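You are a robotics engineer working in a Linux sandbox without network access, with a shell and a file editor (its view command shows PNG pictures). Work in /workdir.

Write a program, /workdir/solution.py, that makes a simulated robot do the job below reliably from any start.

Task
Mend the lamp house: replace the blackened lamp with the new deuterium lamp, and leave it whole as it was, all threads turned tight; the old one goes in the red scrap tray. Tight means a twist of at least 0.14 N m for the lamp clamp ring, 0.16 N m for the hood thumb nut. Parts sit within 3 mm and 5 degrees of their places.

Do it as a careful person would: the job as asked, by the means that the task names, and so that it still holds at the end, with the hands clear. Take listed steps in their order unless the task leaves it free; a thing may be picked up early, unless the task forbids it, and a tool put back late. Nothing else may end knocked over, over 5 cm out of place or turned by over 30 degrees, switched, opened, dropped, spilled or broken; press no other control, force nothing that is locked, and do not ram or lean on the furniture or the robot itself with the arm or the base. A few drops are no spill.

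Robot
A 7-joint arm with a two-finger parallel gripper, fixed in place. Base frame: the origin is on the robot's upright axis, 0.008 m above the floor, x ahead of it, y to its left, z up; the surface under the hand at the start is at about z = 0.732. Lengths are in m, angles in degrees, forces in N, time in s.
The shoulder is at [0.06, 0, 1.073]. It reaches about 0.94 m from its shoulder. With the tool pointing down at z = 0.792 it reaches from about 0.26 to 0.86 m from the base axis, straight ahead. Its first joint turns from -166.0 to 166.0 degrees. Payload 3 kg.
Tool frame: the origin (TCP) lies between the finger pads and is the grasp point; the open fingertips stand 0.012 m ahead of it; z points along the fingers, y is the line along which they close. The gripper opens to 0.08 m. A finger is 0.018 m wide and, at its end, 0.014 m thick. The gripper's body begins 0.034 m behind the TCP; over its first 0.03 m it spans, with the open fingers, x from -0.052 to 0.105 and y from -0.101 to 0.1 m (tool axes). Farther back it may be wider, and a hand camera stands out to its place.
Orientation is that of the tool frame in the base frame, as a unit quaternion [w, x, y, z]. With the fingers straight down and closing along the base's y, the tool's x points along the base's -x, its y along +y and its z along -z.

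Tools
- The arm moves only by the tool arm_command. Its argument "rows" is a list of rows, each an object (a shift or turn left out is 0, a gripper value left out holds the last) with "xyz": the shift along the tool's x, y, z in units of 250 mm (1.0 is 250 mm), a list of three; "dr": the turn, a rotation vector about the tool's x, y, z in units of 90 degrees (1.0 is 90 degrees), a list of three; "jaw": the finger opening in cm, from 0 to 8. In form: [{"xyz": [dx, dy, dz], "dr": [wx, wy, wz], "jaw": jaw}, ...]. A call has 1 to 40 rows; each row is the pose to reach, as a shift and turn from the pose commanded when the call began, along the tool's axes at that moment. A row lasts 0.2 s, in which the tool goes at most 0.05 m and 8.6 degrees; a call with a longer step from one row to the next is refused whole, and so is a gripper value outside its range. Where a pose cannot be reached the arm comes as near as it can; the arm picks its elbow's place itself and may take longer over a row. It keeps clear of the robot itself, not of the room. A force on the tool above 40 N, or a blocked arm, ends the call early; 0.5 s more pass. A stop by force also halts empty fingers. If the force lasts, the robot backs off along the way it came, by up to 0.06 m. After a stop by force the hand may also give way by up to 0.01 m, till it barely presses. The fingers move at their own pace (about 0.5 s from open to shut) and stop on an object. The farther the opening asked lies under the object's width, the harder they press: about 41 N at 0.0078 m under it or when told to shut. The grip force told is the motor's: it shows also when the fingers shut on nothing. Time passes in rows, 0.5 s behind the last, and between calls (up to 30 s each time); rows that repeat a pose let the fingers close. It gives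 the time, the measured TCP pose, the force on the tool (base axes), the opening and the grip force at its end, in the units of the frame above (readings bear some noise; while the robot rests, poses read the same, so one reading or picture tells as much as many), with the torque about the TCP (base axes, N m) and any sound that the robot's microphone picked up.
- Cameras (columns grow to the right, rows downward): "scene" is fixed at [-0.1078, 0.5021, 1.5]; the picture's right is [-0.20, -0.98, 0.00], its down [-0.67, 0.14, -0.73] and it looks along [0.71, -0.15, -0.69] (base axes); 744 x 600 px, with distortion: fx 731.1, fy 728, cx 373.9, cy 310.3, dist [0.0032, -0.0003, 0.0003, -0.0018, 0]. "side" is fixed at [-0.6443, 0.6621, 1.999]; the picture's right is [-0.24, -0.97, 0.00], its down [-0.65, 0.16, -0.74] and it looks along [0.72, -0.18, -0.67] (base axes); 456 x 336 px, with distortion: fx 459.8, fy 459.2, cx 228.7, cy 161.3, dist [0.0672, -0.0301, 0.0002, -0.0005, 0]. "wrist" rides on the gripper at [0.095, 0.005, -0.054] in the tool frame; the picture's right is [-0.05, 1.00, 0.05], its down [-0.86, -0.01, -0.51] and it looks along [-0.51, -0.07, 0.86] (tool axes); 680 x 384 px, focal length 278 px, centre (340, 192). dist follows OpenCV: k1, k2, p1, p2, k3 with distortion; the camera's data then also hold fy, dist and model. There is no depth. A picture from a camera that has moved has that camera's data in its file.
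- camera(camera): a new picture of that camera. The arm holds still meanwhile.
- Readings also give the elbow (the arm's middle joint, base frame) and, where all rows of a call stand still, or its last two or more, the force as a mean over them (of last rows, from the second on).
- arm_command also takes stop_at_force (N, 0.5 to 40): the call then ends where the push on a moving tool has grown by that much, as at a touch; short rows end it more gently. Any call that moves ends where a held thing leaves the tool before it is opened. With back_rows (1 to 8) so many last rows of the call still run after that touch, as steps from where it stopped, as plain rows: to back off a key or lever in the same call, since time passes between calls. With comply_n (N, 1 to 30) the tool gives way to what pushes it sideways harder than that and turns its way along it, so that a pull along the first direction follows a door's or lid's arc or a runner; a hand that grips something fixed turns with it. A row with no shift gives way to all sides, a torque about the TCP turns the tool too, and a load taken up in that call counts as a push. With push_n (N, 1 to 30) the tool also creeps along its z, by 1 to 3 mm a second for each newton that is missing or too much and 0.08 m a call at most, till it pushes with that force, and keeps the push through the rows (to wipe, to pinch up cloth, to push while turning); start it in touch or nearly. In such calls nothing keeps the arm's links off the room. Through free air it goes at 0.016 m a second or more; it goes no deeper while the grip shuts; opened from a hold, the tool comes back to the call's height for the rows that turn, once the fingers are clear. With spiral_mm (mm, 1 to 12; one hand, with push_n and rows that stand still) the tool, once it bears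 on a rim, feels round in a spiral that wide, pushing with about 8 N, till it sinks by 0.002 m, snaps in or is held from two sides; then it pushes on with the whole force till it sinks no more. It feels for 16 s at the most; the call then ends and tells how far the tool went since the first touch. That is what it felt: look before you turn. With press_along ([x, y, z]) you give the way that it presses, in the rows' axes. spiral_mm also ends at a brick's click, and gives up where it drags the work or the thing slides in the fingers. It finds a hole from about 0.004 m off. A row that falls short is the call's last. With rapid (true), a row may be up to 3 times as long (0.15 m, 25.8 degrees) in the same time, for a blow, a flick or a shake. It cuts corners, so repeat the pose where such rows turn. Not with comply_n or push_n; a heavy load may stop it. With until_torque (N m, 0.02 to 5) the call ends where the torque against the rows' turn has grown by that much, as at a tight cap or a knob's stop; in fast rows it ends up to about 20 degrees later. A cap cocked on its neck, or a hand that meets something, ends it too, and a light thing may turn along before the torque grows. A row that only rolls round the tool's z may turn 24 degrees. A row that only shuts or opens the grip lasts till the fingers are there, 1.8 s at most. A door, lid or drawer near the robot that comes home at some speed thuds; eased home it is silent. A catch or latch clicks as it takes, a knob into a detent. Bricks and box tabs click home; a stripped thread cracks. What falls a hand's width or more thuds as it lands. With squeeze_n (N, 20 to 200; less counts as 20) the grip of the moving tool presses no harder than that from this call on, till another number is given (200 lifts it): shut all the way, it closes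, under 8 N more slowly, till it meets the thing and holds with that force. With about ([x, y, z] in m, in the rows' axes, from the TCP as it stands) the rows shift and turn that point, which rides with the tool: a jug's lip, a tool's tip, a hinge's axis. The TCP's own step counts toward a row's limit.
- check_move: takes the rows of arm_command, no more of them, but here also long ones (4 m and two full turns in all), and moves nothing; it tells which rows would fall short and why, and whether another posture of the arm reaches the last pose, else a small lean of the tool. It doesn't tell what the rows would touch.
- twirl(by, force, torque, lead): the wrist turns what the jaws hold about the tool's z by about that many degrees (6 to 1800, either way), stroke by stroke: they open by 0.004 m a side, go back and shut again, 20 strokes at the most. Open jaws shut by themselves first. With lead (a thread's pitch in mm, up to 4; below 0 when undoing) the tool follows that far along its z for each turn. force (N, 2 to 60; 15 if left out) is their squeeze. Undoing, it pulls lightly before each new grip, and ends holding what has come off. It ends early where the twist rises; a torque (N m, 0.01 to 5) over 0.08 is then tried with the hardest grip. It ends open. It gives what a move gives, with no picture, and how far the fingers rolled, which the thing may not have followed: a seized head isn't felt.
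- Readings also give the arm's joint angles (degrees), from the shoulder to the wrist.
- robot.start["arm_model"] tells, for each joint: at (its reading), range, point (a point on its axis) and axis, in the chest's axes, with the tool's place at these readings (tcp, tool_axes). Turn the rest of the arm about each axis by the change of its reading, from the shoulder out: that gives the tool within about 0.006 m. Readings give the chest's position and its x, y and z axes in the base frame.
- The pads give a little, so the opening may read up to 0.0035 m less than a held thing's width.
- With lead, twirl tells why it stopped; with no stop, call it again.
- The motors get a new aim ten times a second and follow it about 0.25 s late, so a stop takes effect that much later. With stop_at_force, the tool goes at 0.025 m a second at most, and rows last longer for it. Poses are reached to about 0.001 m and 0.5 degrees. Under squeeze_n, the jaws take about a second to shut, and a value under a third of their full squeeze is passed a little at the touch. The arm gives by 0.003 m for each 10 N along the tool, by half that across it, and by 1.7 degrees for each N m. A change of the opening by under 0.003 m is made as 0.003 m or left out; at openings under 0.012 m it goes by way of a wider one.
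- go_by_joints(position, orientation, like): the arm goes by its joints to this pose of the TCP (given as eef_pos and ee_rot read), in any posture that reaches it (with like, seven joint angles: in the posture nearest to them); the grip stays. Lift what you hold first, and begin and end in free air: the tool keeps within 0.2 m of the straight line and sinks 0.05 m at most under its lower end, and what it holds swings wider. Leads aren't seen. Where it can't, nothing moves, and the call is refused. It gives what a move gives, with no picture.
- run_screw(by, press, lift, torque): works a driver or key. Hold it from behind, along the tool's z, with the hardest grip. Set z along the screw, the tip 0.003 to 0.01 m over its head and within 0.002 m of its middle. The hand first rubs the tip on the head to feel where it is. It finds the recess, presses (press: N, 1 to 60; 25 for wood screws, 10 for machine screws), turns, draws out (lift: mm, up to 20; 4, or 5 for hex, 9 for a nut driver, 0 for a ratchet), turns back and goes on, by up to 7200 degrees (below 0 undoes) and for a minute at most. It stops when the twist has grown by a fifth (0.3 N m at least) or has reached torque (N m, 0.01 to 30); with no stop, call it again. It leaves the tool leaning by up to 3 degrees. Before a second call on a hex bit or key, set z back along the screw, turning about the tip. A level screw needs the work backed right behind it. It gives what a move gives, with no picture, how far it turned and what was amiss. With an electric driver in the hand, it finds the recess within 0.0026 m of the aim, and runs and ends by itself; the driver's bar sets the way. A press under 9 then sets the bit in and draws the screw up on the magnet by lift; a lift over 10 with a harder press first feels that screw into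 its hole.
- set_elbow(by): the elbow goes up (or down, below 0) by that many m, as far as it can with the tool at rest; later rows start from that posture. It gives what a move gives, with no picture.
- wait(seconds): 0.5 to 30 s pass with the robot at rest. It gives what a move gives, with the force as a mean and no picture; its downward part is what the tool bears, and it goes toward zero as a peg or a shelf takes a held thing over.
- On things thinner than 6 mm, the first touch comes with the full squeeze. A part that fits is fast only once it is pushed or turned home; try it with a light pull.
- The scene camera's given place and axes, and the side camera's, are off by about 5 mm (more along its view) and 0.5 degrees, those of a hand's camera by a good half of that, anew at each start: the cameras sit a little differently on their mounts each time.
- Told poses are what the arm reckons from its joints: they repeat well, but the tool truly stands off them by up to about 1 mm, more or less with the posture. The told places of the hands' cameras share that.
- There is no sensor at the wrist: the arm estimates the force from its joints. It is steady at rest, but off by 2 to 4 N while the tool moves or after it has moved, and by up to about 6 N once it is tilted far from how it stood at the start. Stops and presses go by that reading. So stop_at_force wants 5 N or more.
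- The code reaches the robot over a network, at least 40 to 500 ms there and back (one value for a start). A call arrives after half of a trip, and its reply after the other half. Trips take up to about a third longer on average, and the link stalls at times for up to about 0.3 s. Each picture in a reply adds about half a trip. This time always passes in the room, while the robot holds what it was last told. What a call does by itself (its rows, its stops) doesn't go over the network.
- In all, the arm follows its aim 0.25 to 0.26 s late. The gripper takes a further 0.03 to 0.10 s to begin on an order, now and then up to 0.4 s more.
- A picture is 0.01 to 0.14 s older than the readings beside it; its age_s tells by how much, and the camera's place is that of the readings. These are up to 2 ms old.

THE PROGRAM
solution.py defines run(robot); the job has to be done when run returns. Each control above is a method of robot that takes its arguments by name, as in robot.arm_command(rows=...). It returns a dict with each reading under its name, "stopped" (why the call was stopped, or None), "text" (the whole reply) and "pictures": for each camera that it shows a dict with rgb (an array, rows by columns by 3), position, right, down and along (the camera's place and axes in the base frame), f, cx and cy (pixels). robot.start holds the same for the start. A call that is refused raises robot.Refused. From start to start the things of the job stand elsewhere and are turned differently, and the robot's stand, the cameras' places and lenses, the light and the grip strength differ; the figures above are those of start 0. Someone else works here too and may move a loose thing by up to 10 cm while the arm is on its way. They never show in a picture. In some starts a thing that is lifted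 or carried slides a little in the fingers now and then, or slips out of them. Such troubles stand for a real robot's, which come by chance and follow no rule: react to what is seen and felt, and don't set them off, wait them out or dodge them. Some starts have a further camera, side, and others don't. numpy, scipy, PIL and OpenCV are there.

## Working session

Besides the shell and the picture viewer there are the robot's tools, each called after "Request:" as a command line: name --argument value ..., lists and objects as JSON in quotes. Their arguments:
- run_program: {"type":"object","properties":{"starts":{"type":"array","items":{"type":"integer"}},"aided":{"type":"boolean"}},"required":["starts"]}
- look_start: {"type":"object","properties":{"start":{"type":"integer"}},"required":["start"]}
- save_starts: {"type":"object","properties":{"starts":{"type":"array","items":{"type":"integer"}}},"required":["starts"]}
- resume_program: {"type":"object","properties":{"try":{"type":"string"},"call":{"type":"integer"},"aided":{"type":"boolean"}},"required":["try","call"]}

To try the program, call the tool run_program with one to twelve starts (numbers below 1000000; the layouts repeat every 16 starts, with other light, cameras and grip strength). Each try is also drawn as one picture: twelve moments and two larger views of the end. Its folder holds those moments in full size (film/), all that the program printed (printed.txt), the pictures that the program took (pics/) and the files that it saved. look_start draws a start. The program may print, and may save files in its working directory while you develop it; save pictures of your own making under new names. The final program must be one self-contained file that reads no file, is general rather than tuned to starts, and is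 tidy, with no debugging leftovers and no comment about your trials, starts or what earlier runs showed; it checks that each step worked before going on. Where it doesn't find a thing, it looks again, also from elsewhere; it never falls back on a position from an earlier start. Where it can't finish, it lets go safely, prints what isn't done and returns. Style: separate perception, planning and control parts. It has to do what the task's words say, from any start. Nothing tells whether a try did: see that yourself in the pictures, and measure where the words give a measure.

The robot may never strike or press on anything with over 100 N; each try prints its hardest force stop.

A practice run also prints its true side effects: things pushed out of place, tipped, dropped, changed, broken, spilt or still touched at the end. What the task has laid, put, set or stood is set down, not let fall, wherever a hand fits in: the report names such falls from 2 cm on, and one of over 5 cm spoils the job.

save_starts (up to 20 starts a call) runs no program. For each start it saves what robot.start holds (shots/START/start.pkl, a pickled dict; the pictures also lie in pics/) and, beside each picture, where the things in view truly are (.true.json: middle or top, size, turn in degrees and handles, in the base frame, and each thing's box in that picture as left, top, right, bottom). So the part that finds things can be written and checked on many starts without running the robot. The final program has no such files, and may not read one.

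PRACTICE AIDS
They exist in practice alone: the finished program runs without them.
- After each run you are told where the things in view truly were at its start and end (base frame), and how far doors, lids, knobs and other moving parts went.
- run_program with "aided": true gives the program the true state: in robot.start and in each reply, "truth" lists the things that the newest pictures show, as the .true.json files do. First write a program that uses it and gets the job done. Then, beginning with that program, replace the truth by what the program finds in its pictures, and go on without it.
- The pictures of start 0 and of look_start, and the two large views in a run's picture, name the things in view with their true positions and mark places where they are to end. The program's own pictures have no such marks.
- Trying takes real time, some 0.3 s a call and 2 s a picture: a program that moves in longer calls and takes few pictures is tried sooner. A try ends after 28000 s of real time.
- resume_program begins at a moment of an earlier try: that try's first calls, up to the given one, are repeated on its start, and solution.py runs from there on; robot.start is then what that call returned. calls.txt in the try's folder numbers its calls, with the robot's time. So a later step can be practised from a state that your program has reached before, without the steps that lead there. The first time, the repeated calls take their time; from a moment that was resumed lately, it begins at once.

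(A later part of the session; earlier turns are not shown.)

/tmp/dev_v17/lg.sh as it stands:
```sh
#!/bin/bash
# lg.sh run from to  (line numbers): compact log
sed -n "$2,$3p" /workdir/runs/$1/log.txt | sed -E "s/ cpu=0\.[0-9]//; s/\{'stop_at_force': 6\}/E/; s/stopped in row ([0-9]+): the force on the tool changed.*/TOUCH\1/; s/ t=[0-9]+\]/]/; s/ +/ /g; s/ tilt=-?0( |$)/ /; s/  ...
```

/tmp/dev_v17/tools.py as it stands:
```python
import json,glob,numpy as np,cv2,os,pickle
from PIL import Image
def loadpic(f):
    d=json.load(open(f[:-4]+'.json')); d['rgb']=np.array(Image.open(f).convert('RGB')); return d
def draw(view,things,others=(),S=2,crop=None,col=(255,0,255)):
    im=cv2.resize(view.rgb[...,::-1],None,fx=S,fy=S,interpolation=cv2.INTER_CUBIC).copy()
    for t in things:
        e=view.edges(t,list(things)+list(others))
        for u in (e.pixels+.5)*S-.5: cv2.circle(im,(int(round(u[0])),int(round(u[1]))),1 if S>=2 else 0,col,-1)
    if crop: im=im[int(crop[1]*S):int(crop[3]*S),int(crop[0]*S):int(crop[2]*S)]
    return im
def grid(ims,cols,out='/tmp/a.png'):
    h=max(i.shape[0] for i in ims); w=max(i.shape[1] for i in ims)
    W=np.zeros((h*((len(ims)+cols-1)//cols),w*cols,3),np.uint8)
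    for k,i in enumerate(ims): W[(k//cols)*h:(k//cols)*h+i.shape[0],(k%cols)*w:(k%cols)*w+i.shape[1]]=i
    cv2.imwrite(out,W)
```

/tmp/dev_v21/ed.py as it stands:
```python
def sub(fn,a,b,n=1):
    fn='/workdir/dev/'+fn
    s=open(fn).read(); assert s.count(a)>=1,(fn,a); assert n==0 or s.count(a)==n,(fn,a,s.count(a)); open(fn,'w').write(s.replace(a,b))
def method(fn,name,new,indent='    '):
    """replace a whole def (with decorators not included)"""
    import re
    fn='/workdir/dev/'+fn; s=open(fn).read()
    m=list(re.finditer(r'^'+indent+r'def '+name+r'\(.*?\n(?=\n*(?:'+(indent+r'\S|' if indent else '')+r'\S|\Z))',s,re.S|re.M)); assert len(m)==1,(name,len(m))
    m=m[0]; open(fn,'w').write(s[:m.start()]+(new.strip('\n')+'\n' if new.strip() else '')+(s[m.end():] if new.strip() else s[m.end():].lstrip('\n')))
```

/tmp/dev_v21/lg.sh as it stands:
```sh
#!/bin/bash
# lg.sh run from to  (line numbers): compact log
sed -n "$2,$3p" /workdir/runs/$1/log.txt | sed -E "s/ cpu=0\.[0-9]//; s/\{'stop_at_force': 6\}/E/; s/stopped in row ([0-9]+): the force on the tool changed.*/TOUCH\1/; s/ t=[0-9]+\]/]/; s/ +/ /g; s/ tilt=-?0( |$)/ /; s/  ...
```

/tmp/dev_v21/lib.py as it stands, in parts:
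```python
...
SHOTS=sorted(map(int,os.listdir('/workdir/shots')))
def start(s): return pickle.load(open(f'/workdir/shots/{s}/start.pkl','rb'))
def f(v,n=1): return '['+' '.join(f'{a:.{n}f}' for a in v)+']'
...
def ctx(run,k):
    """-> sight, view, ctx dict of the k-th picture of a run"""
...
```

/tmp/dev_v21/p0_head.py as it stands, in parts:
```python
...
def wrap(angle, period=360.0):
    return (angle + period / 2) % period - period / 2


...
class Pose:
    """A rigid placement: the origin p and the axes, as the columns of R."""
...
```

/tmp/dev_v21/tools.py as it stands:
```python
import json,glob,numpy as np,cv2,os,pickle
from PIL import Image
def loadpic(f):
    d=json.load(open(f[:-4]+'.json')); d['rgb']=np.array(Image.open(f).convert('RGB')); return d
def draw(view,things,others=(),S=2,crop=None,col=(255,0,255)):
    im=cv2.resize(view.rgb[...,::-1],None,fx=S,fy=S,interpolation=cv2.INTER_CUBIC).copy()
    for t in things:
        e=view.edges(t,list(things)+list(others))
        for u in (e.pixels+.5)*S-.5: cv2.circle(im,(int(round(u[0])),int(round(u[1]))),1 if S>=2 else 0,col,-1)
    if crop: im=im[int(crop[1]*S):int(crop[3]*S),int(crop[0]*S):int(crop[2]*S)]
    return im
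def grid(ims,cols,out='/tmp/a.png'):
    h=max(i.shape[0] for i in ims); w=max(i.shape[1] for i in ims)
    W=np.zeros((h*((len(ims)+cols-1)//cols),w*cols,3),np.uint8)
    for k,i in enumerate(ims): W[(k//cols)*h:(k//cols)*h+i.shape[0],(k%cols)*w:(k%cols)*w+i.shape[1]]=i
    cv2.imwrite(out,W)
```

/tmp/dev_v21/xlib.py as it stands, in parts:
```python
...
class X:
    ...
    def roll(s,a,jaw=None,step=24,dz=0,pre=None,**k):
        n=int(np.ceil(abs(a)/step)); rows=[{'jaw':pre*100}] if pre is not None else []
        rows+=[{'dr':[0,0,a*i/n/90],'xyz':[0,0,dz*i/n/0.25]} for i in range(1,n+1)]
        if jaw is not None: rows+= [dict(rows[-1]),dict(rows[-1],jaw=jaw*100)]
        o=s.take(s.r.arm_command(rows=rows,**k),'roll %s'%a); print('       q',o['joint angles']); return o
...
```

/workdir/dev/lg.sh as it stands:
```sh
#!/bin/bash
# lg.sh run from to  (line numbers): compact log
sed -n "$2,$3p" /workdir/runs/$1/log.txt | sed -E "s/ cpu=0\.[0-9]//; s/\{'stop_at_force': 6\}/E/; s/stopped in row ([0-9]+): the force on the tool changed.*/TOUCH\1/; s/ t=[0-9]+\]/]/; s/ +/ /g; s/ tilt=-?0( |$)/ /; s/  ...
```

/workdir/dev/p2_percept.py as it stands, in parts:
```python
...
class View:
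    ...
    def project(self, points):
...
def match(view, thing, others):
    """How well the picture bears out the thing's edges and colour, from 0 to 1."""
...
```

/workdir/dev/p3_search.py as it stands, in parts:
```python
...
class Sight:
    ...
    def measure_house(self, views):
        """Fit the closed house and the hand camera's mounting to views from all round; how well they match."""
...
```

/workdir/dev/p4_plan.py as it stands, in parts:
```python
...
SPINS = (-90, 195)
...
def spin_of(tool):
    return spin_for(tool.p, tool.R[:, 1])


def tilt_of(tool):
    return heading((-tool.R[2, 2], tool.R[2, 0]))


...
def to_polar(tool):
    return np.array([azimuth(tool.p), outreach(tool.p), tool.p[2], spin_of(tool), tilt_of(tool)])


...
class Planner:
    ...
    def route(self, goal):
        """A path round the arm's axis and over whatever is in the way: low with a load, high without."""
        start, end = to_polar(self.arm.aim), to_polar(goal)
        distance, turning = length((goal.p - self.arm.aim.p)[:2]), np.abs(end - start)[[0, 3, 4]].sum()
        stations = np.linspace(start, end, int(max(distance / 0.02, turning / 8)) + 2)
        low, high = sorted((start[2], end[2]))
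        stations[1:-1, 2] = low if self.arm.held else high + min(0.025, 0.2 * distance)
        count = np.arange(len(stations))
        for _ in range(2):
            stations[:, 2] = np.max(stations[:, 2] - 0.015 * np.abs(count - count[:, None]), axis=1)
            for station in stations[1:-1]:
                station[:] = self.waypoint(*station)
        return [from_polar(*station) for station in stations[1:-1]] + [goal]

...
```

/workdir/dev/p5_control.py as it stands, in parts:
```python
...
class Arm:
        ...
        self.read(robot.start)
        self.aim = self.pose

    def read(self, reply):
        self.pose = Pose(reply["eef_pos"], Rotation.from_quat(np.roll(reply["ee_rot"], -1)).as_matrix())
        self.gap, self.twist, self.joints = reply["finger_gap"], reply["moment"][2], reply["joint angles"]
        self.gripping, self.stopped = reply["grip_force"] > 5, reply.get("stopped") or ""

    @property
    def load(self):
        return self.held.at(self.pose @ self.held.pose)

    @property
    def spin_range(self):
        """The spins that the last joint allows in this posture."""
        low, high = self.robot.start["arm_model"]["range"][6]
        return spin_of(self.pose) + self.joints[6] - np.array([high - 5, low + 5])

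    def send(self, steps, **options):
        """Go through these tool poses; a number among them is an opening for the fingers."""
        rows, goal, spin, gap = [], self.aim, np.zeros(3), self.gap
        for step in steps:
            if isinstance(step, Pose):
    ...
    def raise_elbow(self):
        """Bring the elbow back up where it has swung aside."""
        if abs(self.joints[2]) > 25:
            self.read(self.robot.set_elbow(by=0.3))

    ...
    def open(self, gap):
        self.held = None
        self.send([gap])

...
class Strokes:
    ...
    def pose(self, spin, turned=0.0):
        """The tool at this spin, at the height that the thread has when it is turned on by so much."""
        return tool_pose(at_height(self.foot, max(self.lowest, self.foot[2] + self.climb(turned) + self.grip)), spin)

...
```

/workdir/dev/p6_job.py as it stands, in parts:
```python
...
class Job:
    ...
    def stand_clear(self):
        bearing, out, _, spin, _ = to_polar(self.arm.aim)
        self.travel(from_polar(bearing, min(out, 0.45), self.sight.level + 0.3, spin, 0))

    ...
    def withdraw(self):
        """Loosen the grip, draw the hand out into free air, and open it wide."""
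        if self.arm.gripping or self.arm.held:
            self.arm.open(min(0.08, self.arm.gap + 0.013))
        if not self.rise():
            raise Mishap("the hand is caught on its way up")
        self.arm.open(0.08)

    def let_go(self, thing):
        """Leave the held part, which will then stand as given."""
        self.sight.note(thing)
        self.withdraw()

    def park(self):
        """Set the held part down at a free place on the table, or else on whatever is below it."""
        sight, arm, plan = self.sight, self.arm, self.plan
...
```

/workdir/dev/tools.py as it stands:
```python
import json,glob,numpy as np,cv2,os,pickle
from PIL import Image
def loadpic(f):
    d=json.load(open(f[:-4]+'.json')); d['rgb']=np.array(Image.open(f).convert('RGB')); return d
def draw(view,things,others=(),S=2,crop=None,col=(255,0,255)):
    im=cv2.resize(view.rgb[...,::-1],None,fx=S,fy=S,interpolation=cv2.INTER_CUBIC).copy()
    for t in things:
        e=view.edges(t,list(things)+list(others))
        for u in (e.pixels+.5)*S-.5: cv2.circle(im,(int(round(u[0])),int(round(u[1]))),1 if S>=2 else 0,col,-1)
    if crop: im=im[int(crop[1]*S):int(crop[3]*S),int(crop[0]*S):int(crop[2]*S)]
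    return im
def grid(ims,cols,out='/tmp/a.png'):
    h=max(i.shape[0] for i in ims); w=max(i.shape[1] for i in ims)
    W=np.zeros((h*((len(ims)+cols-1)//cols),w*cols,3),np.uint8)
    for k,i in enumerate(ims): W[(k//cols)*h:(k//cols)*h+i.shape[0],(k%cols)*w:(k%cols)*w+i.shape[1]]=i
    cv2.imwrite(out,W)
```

Request:
run_program --starts '[128,130,131,132,134,135,136,137,139,141,142,143]' --aided true

```text
start 128: the program ran to its end; ended at 1061 s after 521 calls; force stops 0; side effects: none; picture: runs/023_start128/film.png
truly, at the start (base frame, m): new deuterium lamp middle [0.363, 0.523, 0.763], turned -155.0 degrees; lamp hood middle [0.561, 0.398, 0.81], turned -44.0 degrees; hood thumb nut middle [0.523, 0.434, 0.851], turned 19.0 degrees; hood thumb nut middle [0.599, 0.362, 0.85], turned 131.0 degrees; red scrap tray top [0.753, 0.228, 0.736], turned -58.0 degrees; lamp house base middle [0.564, 0.396, 0.789], turned -44.0 degrees; lamp holder middle [0.388, 0.668, 0.743], turned -20.0 degrees; leaflet middle [0.679, 0.636, 0.875], turned -52.0 degrees
truly, at the end (base frame, m): new deuterium lamp middle [0.561, 0.399, 0.798], turned -44.0 degrees; lamp hood middle [0.561, 0.399, 0.81], turned -44.0 degrees; hood thumb nut middle [0.524, 0.435, 0.849], turned 162.0 degrees; hood thumb nut middle [0.599, 0.362, 0.849], turned 35.0 degrees; blackened lamp middle [0.755, 0.228, 0.767], turned -69.0 degrees; red scrap tray top [0.754, 0.229, 0.736], turned -58.0 degrees; lamp house base middle [0.564, 0.396, 0.789], turned -44.0 degrees
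0@0/0s 1@24/49s 2@61/129s 3@101/220s 4@118/248s 5@135/277s 6@262/463s 7@282/492s 8@301/521s 9@395/693s 10@414/724s 11@433/756s 12@474/906s 13@514/1051s The lamp house is mended.

start 130: the program ran to its end; ended at 1375 s after 551 calls; force stops 0; side effects: none; picture: runs/023_start130/film.png
truly, at the start (base frame, m): new deuterium lamp middle [0.39, 0.463, 0.748], turned 123.0 degrees; lamp hood middle [0.607, 0.44, 0.812], turned -39.0 degrees; hood thumb nut middle [0.565, 0.474, 0.852], turned -39.0 degrees; hood thumb nut middle [0.649, 0.407, 0.852], turned -39.0 degrees; red scrap tray top [0.838, 0.281, 0.736], turned -49.0 degrees
truly, at the end (base frame, m): new deuterium lamp middle [0.605, 0.439, 0.801], turned 142.0 degrees; lamp hood middle [0.605, 0.439, 0.812], turned -39.0 degrees; hood thumb nut middle [0.563, 0.472, 0.852], turned -143.0 degrees; hood thumb nut middle [0.647, 0.404, 0.852], turned -52.0 degrees; blackened lamp middle [0.839, 0.282, 0.769], turned -29.0 degrees; red scrap tray top [0.839, 0.281, 0.736], turned -49.0 degrees; lamp house base middle [0.608, 0.436, 0.791], turned -39.0 degrees; lamp holder middle [0.451, 0.548, 0.744], turned -36.0 degrees
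0@0/0s 1@25/60s 2@68/178s 3@111/297s 4@127/332s 5@145/370s 6@245/558s 7@263/594s 8@317/703s Trouble: the clamp ring slipped out of the fingers.
Trouble: the hand is caught on its way up.
9@426/954s 10@445/994s 11@466/1038s 12@505/1197s 13@544/1361s The lamp house is mended.

start 131: the program ran to its end; ended at 28 s after 10 calls; force stops 0; side effects: none; picture: runs/023_start131/film.png
truly, at the start (base frame, m): new deuterium lamp middle [0.072, 0.542, 0.761], turned 99.0 degrees; lamp hood middle [0.102, 0.62, 0.806], turned -7.0 degrees; hood thumb nut middle [0.051, 0.626, 0.844], turned -7.0 degrees; hood thumb nut middle [0.152, 0.613, 0.846], turned -83.0 degrees; red scrap tray top [0.401, 0.652, 0.735], turned 14.0 degrees; lamp holder middle [-0.145, 0.662, 0.742], turned 36.0 degrees
truly, at the end (base frame, m): new deuterium lamp middle [0.072, 0.542, 0.761], turned 99.0 degrees; lamp hood middle [0.102, 0.62, 0.806], turned -7.0 degrees; hood thumb nut middle [0.051, 0.626, 0.844], turned -7.0 degrees; hood thumb nut middle [0.152, 0.613, 0.846], turned -83.0 degrees; red scrap tray top [0.401, 0.652, 0.735], turned 14.0 degrees; lamp holder middle [-0.145, 0.662, 0.742], turned 36.0 degrees
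0@0/0s Trouble: the arm fell short of its pose.
Trouble: the arm fell short of its pose.
Trouble: the arm fell short of its pose.
Trouble: the arm fell short of its pose.
Not done: find the lamp house, the tray and the new lamp; take off the left nut; take off the right nut; take off the hood; take off the heat shield; take off the clamp ring; put the old lamp in the scrap tray; fit the new lamp; fit the clamp ring; fit the heat shield; fit the hood; fit the right nut; fit the left nut; check the result

start 132: the program ran to its end; ended at 1110 s after 535 calls; force stops 0; side effects: none; picture: runs/023_start132/film.png
truly, at the start (base frame, m): new deuterium lamp middle [0.322, 0.537, 0.765], turned -101.0 degrees; lamp hood middle [0.393, 0.609, 0.811], turned -30.0 degrees; hood thumb nut middle [0.348, 0.635, 0.851], turned 142.0 degrees; hood thumb nut middle [0.438, 0.583, 0.85], turned -30.0 degrees; red scrap tray top [0.645, 0.459, 0.738], turned -40.0 degrees
truly, at the end (base frame, m): new deuterium lamp middle [0.393, 0.61, 0.8], turned 150.0 degrees; lamp hood middle [0.393, 0.61, 0.811], turned -31.0 degrees; hood thumb nut middle [0.349, 0.637, 0.85], turned -141.0 degrees; hood thumb nut middle [0.438, 0.584, 0.85], turned -47.0 degrees; blackened lamp middle [0.645, 0.458, 0.769], turned -180.0 degrees; red scrap tray top [0.645, 0.459, 0.738], turned -40.0 degrees; lamp house base middle [0.396, 0.608, 0.791], turned -31.0 degrees
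0@0/0s 1@33/60s 2@74/151s 3@120/258s 4@136/286s 5@152/313s 6@258/472s 7@284/515s 8@303/545s 9@390/709s 10@420/759s 11@439/792s 12@488/952s 13@528/1100s The lamp house is mended.

start 134: the program ran to its end; ended at 1076 s after 468 calls; force stops 0; side effects: none; picture: runs/023_start134/film.png
truly, at the start (base frame, m): new deuterium lamp middle [0.433, 0.47, 0.771], turned 1.0 degrees; lamp hood middle [0.604, 0.336, 0.816], turned -36.0 degrees; hood thumb nut middle [0.562, 0.367, 0.855], turned 76.0 degrees; hood thumb nut middle [0.646, 0.306, 0.856], turned -73.0 degrees; red scrap tray top [0.805, 0.166, 0.743], turned -63.0 degrees; lamp house base middle [0.607, 0.334, 0.796], turned -36.0 degrees
truly, at the end (base frame, m): new deuterium lamp middle [0.604, 0.337, 0.805], turned -36.0 degrees; lamp hood middle [0.604, 0.337, 0.816], turned -36.0 degrees; hood thumb nut middle [0.562, 0.367, 0.855], turned 72.0 degrees; hood thumb nut middle [0.645, 0.306, 0.855], turned -163.0 degrees; blackened lamp middle [0.804, 0.166, 0.774], turned -54.0 degrees; red scrap tray top [0.805, 0.166, 0.743], turned -63.0 degrees; lamp house base middle [0.607, 0.335, 0.796], turned -36.0 degrees
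0@0/0s 1@24/52s 2@64/149s 3@99/231s 4@115/262s 5@132/293s 6@229/462s 7@247/493s 8@266/527s 9@345/702s 10@364/736s 11@383/770s 12@422/925s 13@461/1065s The lamp house is mended.

start 135: the program ran to its end; ended at 1166 s after 555 calls; force stops 0; side effects: none; picture: runs/023_start135/film.png
truly, at the start (base frame, m): new deuterium lamp middle [0.456, 0.808, 0.775], turned 72.0 degrees; lamp hood middle [0.495, 0.569, 0.82], turned -39.0 degrees; hood thumb nut middle [0.455, 0.601, 0.858], turned -39.0 degrees; hood thumb nut middle [0.534, 0.537, 0.858], turned -39.0 degrees; red scrap tray top [0.748, 0.395, 0.748], turned -31.0 degrees
truly, at the end (base frame, m): new deuterium lamp middle [0.494, 0.568, 0.809], turned -40.0 degrees; lamp hood middle [0.494, 0.568, 0.82], turned -39.0 degrees; hood thumb nut middle [0.455, 0.6, 0.858], turned -121.0 degrees; hood thumb nut middle [0.534, 0.535, 0.858], turned 162.0 degrees; blackened lamp middle [0.746, 0.397, 0.779], turned -61.0 degrees; red scrap tray top [0.748, 0.396, 0.748], turned -31.0 degrees; lamp house base middle [0.497, 0.566, 0.8], turned -39.0 degrees
0@0/0s 1@25/49s 2@69/149s 3@112/252s Trouble: the hood slipped out of the fingers.
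4@145/305s 5@161/332s 6@274/516s 7@294/545s 8@330/608s 9@414/782s 10@452/844s 11@472/877s 12@510/1011s 13@548/1156s The lamp house is mended.

start 136: the program ran to its end; ended at 1006 s after 445 calls; force stops 0; side effects: none; picture: runs/023_start136/film.png
truly, at the start (base frame, m): new deuterium lamp middle [0.254, 0.662, 0.775], turned -86.0 degrees; lamp hood middle [0.429, 0.581, 0.822], turned -53.0 degrees; hood thumb nut middle [0.397, 0.624, 0.863], turned 136.0 degrees; hood thumb nut middle [0.461, 0.538, 0.864], turned 104.0 degrees; red scrap tray top [0.69, 0.466, 0.746], turned -27.0 degrees
truly, at the end (base frame, m): new deuterium lamp middle [0.43, 0.583, 0.81], turned -53.0 degrees; lamp hood middle [0.43, 0.583, 0.822], turned -52.0 degrees; hood thumb nut middle [0.397, 0.625, 0.862], turned 55.0 degrees; hood thumb nut middle [0.462, 0.54, 0.862], turned 64.0 degrees; blackened lamp middle [0.691, 0.467, 0.778], turned -77.0 degrees; red scrap tray top [0.691, 0.466, 0.746], turned -27.0 degrees; lamp house base middle [0.431, 0.58, 0.801], turned -52.0 degrees
0@0/0s 1@24/51s 2@62/143s 3@93/214s 4@109/245s 5@125/275s 6@216/437s 7@234/468s 8@255/504s 9@325/658s 10@344/694s 11@363/729s 12@404/865s 13@438/994s The lamp house is mended.

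start 137: the program ran to its end; ended at 79 s after 51 calls; force stops 0; side effects: none; picture: runs/023_start137/film.png
truly, at the start (base frame, m): new deuterium lamp middle [0.223, 0.829, 0.782], turned 177.0 degrees; lamp hood middle [0.385, 0.557, 0.829], turned -13.0 degrees; hood thumb nut middle [0.333, 0.569, 0.87], turned 114.0 degrees; hood thumb nut middle [0.438, 0.544, 0.871], turned 148.0 degrees; red scrap tray top [0.67, 0.466, 0.753], turned -18.0 degrees
truly, at the end (base frame, m): new deuterium lamp middle [0.223, 0.829, 0.782], turned 177.0 degrees; lamp hood middle [0.385, 0.557, 0.829], turned -13.0 degrees; hood thumb nut middle [0.333, 0.569, 0.87], turned 114.0 degrees; hood thumb nut middle [0.438, 0.544, 0.871], turned 148.0 degrees; red scrap tray top [0.67, 0.466, 0.753], turned -18.0 degrees; lamp house base middle [0.389, 0.556, 0.808], turned -13.0 degrees
0@0/0s Trouble: the lamp house does not look as it should.
Trouble: the lamp house does not look as it should.
Trouble: the lamp house does not look as it should.
Trouble: the lamp house does not look as it should.
Not done: find the lamp house, the tray and the new lamp; take off the left nut; take off the right nut; take off the hood; take off the heat shield; take off the clamp ring; put the old lamp in the scrap tray; fit the new lamp; fit the clamp ring; fit the heat shield; fit the hood; fit the right nut; fit the left nut; check the result

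start 139: the program ran to its end; ended at 1061 s after 564 calls; force stops 0; side effects: none; picture: runs/023_start139/film.png
truly, at the start (base frame, m): new deuterium lamp middle [0.167, 0.722, 0.767], turned 177.0 degrees; lamp hood middle [0.354, 0.66, 0.813], turned -52.0 degrees; hood thumb nut middle [0.322, 0.701, 0.854], turned -81.0 degrees; hood thumb nut middle [0.386, 0.619, 0.852], turned -52.0 degrees; red scrap tray top [0.622, 0.569, 0.739], turned -36.0 degrees
truly, at the end (base frame, m): new deuterium lamp middle [0.353, 0.659, 0.801], turned -53.0 degrees; lamp hood middle [0.354, 0.659, 0.813], turned -51.0 degrees; hood thumb nut middle [0.321, 0.699, 0.852], turned 76.0 degrees; hood thumb nut middle [0.386, 0.617, 0.852], turned 68.0 degrees; blackened lamp middle [0.62, 0.57, 0.77], turned -66.0 degrees; red scrap tray top [0.622, 0.57, 0.739], turned -36.0 degrees; lamp house base middle [0.356, 0.656, 0.792], turned -52.0 degrees
0@0/0s 1@27/51s 2@62/122s 3@104/213s 4@120/240s 5@136/266s 6@260/439s 7@280/469s 8@299/499s 9@403/692s 10@422/722s 11@441/754s 12@494/900s 13@557/1051s The lamp house is mended.

start 141: the program ran to its end; ended at 1296 s after 527 calls; force stops 0; side effects: none; picture: runs/023_start141/film.png
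truly, at the start (base frame, m): new deuterium lamp middle [0.449, 0.613, 0.762], turned -117.0 degrees; lamp hood middle [0.556, 0.482, 0.808], turned -33.0 degrees; hood thumb nut middle [0.512, 0.511, 0.85], turned -3.0 degrees; hood thumb nut middle [0.6, 0.453, 0.849], turned 65.0 degrees; red scrap tray top [0.789, 0.284, 0.734], turned -51.0 degrees
truly, at the end (base frame, m): new deuterium lamp middle [0.556, 0.482, 0.797], turned 145.0 degrees; lamp hood middle [0.556, 0.482, 0.808], turned -33.0 degrees; hood thumb nut middle [0.511, 0.511, 0.848], turned 145.0 degrees; hood thumb nut middle [0.6, 0.453, 0.848], turned -10.0 degrees; blackened lamp middle [0.79, 0.282, 0.766], turned -61.0 degrees; red scrap tray top [0.79, 0.284, 0.734], turned -51.0 degrees; lamp house base middle [0.558, 0.48, 0.788], turned -33.0 degrees
0@0/0s 1@25/57s 2@63/152s 3@103/257s 4@119/290s 5@135/321s 6@259/559s 7@277/592s 8@298/632s 9@392/856s 10@419/906s 11@438/945s 12@479/1118s 13@519/1281s The lamp house is mended.

start 142: the program ran to its end; ended at 951 s after 464 calls; force stops 0; side effects: none; picture: runs/023_start142/film.png
truly, at the start (base frame, m): new deuterium lamp middle [0.498, 0.585, 0.761], turned -76.0 degrees; lamp hood middle [0.571, 0.355, 0.806], turned -40.0 degrees; hood thumb nut middle [0.532, 0.388, 0.845], turned -32.0 degrees; hood thumb nut middle [0.61, 0.322, 0.845], turned -87.0 degrees; red scrap tray top [0.741, 0.187, 0.735], turned -41.0 degrees; lamp holder middle [0.378, 0.645, 0.742], turned -88.0 degrees; lamp house base middle [0.574, 0.353, 0.787], turned -40.0 degrees
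truly, at the end (base frame, m): new deuterium lamp middle [0.569, 0.354, 0.795], turned -38.0 degrees; lamp hood middle [0.57, 0.353, 0.806], turned -41.0 degrees; hood thumb nut middle [0.531, 0.388, 0.845], turned -66.0 degrees; hood thumb nut middle [0.608, 0.321, 0.845], turned -38.0 degrees; blackened lamp middle [0.742, 0.185, 0.765], turned -61.0 degrees; red scrap tray top [0.741, 0.187, 0.735], turned -41.0 degrees; lamp house base middle [0.572, 0.352, 0.787], turned -41.0 degrees; red scrap tray middle [0.741, 0.187, 0.745], turned -41.0 degrees
0@0/0s 1@23/45s 2@58/119s 3@92/194s 4@109/223s 5@125/249s 6@228/412s 7@246/439s 8@267/471s 9@349/638s 10@368/667s 11@387/700s 12@422/822s 13@457/941s The lamp house is mended.

start 143: the program ran to its end; ended at 1102 s after 530 calls; force stops 2, the hardest at 40 N; side effects: none; picture: runs/023_start143/film.png
truly, at the start (base frame, m): new deuterium lamp middle [0.261, 0.775, 0.769], turned -75.0 degrees; lamp hood middle [0.408, 0.655, 0.814], turned -37.0 degrees; hood thumb nut middle [0.368, 0.685, 0.853], turned 78.0 degrees; hood thumb nut middle [0.448, 0.625, 0.852], turned 66.0 degrees; red scrap tray top [0.672, 0.567, 0.743], turned -50.0 degrees
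truly, at the end (base frame, m): new deuterium lamp middle [0.406, 0.654, 0.803], turned 144.0 degrees; lamp hood middle [0.406, 0.654, 0.814], turned -36.0 degrees; hood thumb nut middle [0.366, 0.684, 0.852], turned 170.0 degrees; hood thumb nut middle [0.447, 0.624, 0.852], turned 53.0 degrees; blackened lamp middle [0.671, 0.568, 0.773], turned -20.0 degrees; red scrap tray top [0.672, 0.568, 0.743], turned -50.0 degrees; lamp house base middle [0.409, 0.652, 0.794], turned -36.0 degrees
0@0/0s 1@25/51s 2@59/126s 3@96/212s 4@113/242s 5@129/270s Trouble: the arm was stopped.
Trouble: the arm was stopped.
6@257/481s 7@275/511s 8@305/559s 9@394/749s 10@414/780s 11@433/814s 12@478/952s 13@523/1091s The lamp house is mended.
```

```bash
cd /workdir
dev/lg.sh 023_start131 1 14 700; echo; grep -v "^\S* \S* *\. " runs/023_start137/log.txt | head -24 | cut -c1-170
```

```text
[0] STEP 0 find the lamp house, the tray and the new lamp
[1] PIC 0 scene
[1] fit find_house 0.87 base d=[2.5 4.0 -0.5] [0.0 0.0 173.0]
[1] fit find_leaflet 0.98 leaflet d=[3.4 0.7 0.0] [0.0 -0.0 1.6]
[1] find_house -> True cpu=4.8
[2] TEXT clock: 7.5 | eef_pos: [-0.1757, 0.415, 1.0429] | ee_rot: [0.001, 0.436, 0.9, -0.002] | wrist_force: [0.3, -0.9, -2.3] | moment: [0.15, 0.12, 0.08] | finger_gap: 0.0799 | grip_force: 0.0 | joint angles: [14.0, -98.6, 62.6, 126.7, 80.1, 117.3, 118.7] | elbow: [-0.2659, -0.0061, 1.063] | out of reach, approached as far as the arm can: row 4 (row 4: joint 2, 7 at its end (1 is at the shoulder); short by 0.015 m and 11.0 degrees) | joints allow a turn about the tool's z of: [0.0, -340.0] | chest position: [-0.0, -0.0, 1.073] | chest axes: [[1.0, 0.0, 0.0], [0.0, 1.0, 0.0], [0.0, 0.0, 1.0]] FROM [-210.6 351.9 1017.9] spin=232 STEPS [-201.6 371.2 1042.9] spin=219 tilt=-0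 [-191.4 390.3 1042
[2] . 19 [-175.7 415.0 1042.9] spin=189 e=[0.0 0.0 0.0] F=[0.3 -0.9 -2.3] Mz=0.08 gap=79.9 
[2] STEP 0 find the lamp house, the tray and the new lamp
[3] PIC 1 scene
[3] fit find_house 0.87 base d=[2.2 4.2 -0.4] [0.0 0.0 173.0]
[3] fit find_leaflet 0.98 leaflet d=[3.4 0.8 0.0] [0.0 0.0 1.6]
[3] find_house -> True cpu=4.1
[4] TEXT clock: 13.2 | eef_pos: [-0.1739, 0.4161, 1.0443] | ee_rot: [0.001, 0.436, 0.9, -0.002] | wrist_force: [0.5, -0.3, -1.5] | moment: [0.03, 0.15, 0.07] | finger_gap: 0.0799 | grip_force: 0.1 | joint angles: [13.8, -98.3, 62.5, 126.6, 79.8, 117.2, 118.4] | elbow: [-0.2659, -0.0049, 1.065] | out of reach, approached as far as the arm can: row 1 (row 1: joint 2, 7 at its end (1 is at the shoulder); short by 0.032 m and 16.0 degrees) | joints allow a turn about the tool's z of: [0.0, -340.0] | chest position: [-0.0, -0.0, 1.073] | chest axes: [[1.0, 0.0, 0.0], [0.0, 1.0, 0.0], [0.0, 0.0, 1.0]] FROM [-175.7 415.0 1042.9] spin=189 STEPS [-162.7 433.8 1067.9] spin=175 tilt=-0 [-148.6 452.2 10
[4] . 16 [-173.9 416.1 1044.3] spin=189 e=[0.0 0.0 0.0] F=[0.5 -0.3 -1.5] Mz=0.07 gap=79.9 

[0 t=0] STEP 0 find the lamp house, the tray and the new lamp
[1 t=0]     PIC 0 scene
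[1 t=0]      fit find_house 0.84 base d=[-1.8 -0.0 0.7] [0.0 0.0 1.2]
[1 t=0]      fit find_leaflet 0.94 leaflet d=[-3.1 8.5 0.0] [-0.0 0.0 0.2]
[1 t=0]   find_house  -> True cpu=3.7
[3 t=7]     PIC 1 wrist
[5 t=10]     PIC 2 wrist
[7 t=12]     PIC 3 wrist
[9 t=16]     ELBOW [28 31 32 103 -20 53 -83] -> [37 28 23 103 -13 51 -87] e=[-0.1 0.0 0.5]
[10 t=16]     PIC 4 wrist
[12 t=19]     ELBOW [24 32 37 102 -24 53 -171] -> [32 29 27 103 -17 52 -175] e=[0.3 0.1 0.1]
[13 t=19]     PIC 5 wrist
[13 t=19]      fit measure_house 0.90 base d=[2.8 0.9 -2.4] [0.0 0.0 0.9]
[13 t=19]   measure_house (, , , ) -> 0.5025 cpu=0.2
[13 t=19] STEP 0 find the lamp house, the tray and the new lamp
[14 t=19]     PIC 6 scene
[14 t=19]      fit find_house 0.83 base d=[-6.5 2.5 -0.0] [0.0 0.0 1.1]
[14 t=19]      fit find_leaflet 0.95 leaflet d=[6.7 8.3 0.0] [0.0 -0.0 0.4]
[14 t=19]   find_house  -> True cpu=3.4
[16 t=27]     PIC 7 wrist
[18 t=29]     PIC 8 wrist
[20 t=32]     PIC 9 wrist
[22 t=34]     PIC 10 wrist
[24 t=38]     ELBOW [23 32 39 103 -24 53 -170] -> [31 29 29 104 -17 52 -174] e=[0.2 0.2 -0.6]
```

```bash
cd /workdir && cat > /tmp/t13.py <<'E'
exec(open('/workdir/dev/lib.py').read())
for s in SHOTS:
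    d=start(s); P=Pose(d['eef_pos'],Rotation.from_quat(np.roll(d['ee_rot'],-1)).as_matrix())
    if s%16 in(3,) or s<16: print(s,f(P.p,2),round(spin_of(P)),round(tilt_of(P)),f(d['joint angles'],0))
print(d['arm_model']['range'])
E
python3 /tmp/t13.py; head -5 runs/023_start131/calls.txt | cut -c1-300; ls runs/023_start131 runs/023_start131/pics | tr '\n' ' '; for r in 019_start3 021_start19; do grep -E "ELBOW| \. " runs/$r/log.txt | head -3 | cut -c1-150; done; grep -o "FROM.*" runs/023_start131/log.txt | head -1 | grep -o "spin=[-0-9]*" | tr '\n' ' '
```

```text
0 [0.45 0.06 1.04] -9 0 [8 -25 1 148 0 57 8]
1 [0.40 0.09 1.07] -15 0 [15 -35 0 152 0 63 15]
2 [0.38 0.13 1.10] -21 0 [23 -38 -2 150 -1 68 22]
3 [0.30 0.47 1.03] -63 0 [61 -1 1 126 0 55 63]
4 [0.02 0.51 1.05] -95 0 [60 -6 35 128 4 57 92]
5 [0.41 0.21 1.10] -31 0 [31 -26 0 141 0 65 31]
6 [0.45 0.00 1.12] 0 0 [-0 -30 0 142 0 68 0]
7 [0.25 0.40 1.03] -65 0 [64 -14 1 141 0 54 64]
8 [0.43 0.23 1.04] -33 0 [31 -18 2 142 0 56 32]
9 [-0.04 0.48 1.10] -102 0 [54 -16 45 127 12 65 92]
10 [0.35 0.41 1.10] -55 0 [54 -9 1 124 0 64 55]
11 [0.45 0.22 1.11] -30 0 [29 -20 0 134 0 66 29]
12 [0.40 0.09 1.07] -14 0 [14 -36 0 152 0 64 14]
13 [0.37 0.31 1.11] -45 0 [45 -20 0 134 0 66 45]
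14 [0.39 0.29 1.04] -42 0 [42 -16 0 142 0 55 42]
15 [0.40 0.09 1.12] -15 0 [13 -37 2 146 1 71 14]
19 [0.29 0.48 1.10] -64 0 [62 -4 2 118 0 66 64]
[[-164.0, 164.0], [-99.0, 99.0], [-164.0, 164.0], [6.0, 174.0], [-164.0, 164.0], [-33.0, 179.0], [-209.0, 119.0]]
1 0.2 s camera
2 7.5 s arm_command
3 7.9 s camera
4 13.2 s arm_command
5 13.6 s camera
runs/023_start131: calls.txt ctx.pkl film film.png log.txt pics printed.txt solution.py state0.pkl  runs/023_start131/pics: 000_scene.json 000_scene.png 000_side.json 000_side.png 000_wrist.json 000_wrist.png 001_scene.json 001_scene.png 004_scene.json 004_scene.png 007_scene.json 007_scene.png 010_scene.json 010_scene.png [2 t=9]     . 9  [94.1 612.0 1009.1] spin=-0 tilt=-0 e=[-0.0 -0.2 0.0] F=[-0.5 1.0 -1.1] Mz=0.17 gap=80.0 g=0.1  
[4 t=12]     . 8  [93.8 612.0 929.2] spin=-85 tilt=0 e=[-0.3 -0.3 0.1] F=[-0.6 1.2 -1.6] Mz=0.28 gap=80.0 g=0.1  
[6 t=15]     . 7  [94.0 612.1 929.5] spin=5 tilt=0 e=[-0.1 -0.1 0.4] F=[0.8 1.0 0.1] Mz=0.01 gap=80.0 g=0.0  
[2 t=9]     . 10  [93.5 615.8 1008.8] spin=0 tilt=0 e=[-0.3 0.7 0.0] F=[-2.1 2.9 0.2] Mz=0.12 gap=80.1 g=0.0  
[4 t=12]     . 8  [93.4 615.8 928.6] spin=-85 tilt=0 e=[-0.4 0.7 -0.2] F=[1.2 0.7 -1.0] Mz=0.16 gap=80.1 g=0.0  
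[6 t=14]     . 7  [93.8 615.2 928.7] spin=5 tilt=0 e=[-0.0 0.2 -0.1] F=[-3.2 0.6 -0.8] Mz=0.12 gap=80.1 g=0.1  
spin=232 spin=219 spin=206 spin=193 spin=179 spin=166 spin=153 spin=139 spin=126 spin=113 spin=100 spin=86 spin=73 spin=60 spin=46 spin=33 spin=20 spin=5 spin=0 spin=0 
```

View /workdir/runs/023_start131/film.png

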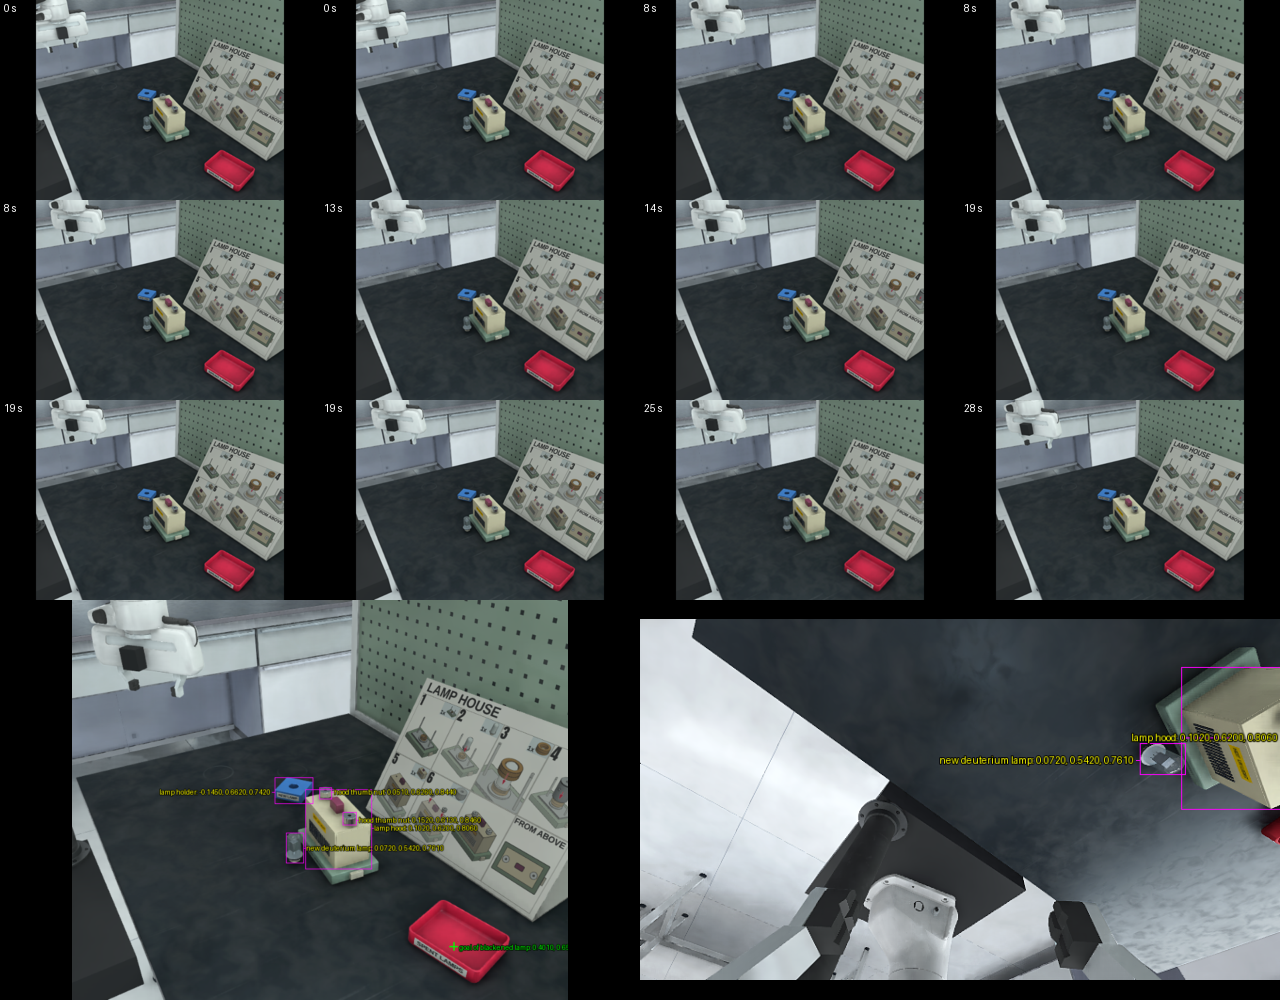

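```bash
cd /workdir && cat > /tmp/e.py <<'E'
exec(open('/workdir/dev/ed.py').read())
sub('p4_plan.py','''        start, end = to_polar(self.arm.aim), to_polar(goal)
''','''        start, end = to_polar(self.arm.aim), to_polar(goal)
        start[3] = self.arm.spin
''')
sub('p5_control.py','''    @property
    def spin_range(self):''','''    @property
    def spin(self):
        """The spin of the aim, counted the way in which the last joint is wound."""
        return wrap(spin_of(self.aim) + self.joints[6]) - self.joints[6]

    @property
    def spin_range(self):''')
sub('p5_control.py','''return spin_of(self.pose) + self.joints[6] -''','''return self.spin + self.joints[6] -''')
sub('p6_job.py','''            self.withdraw()

    def entry''','''            self.withdraw()
        self.arm.raise_elbow()

    def entry''')
sub('p6_job.py','''self.sight.level + 0.3, spin, 0))''','''self.sight.level + 0.3, np.clip(spin, *SPINS), 0))''')
E
python3 /tmp/e.py; grep -h " mount " runs/02[123]_*/log.txt | sed -E 's/.*mount (\[[^]]*\] \[[^]]*\]).*/\1/' | tr -d '[]' | python3 -c "
import sys,numpy as np; a=np.loadtxt(sys.stdin); print(len(a),a.mean(0).round(2),a.std(0).round(2),np.abs(a).max(0))"
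cat > /tmp/t14.py <<'E'
exec(open('/workdir/dev/lib.py').read())
run='023_start137'; V=[ctx(run,k)[1] for k in range(1,6)]; S=ctx(run,5)[0]
h0=S.things['base']; print(f(h0.pose.p*1e3),h0.scale)
print(S.measure_house(V),f(S.mounts['wrist'][:3]*1e3),f(S.mounts['wrist'][3:],2),f(S.things['base'].pose.p*1e3),S.things['base'].scale,[round(match(v,S.things['base'],()),2) for v in V])
ims=[]
for v in V:
    u=v.project(S.things['base'].middle); ims.append(draw(v,[S.things['base']],(),1.2,(u[0]-120,max(0,u[1]-100),u[0]+120,u[1]+140),(0,255,0)))
grid(ims,5)
E
python3 /tmp/t14.py
```

```text
34 [ 0.29 -0.81  0.79  0.13 -0.03 -0.01] [1.81 1.38 3.46 0.19 0.15 0.12] [4.   4.1  6.7  0.45 0.36 0.27]
[415.5 545.1 740.7] 1.0595266013458466
0.5024964589031236 [-2.4 1.1 4.4] [0.36 0.26 0.18] [394.1 561.4 745.0] 1.024289839089186 [0.9, 0.1, 0.88, 0.44, 0.2]
```

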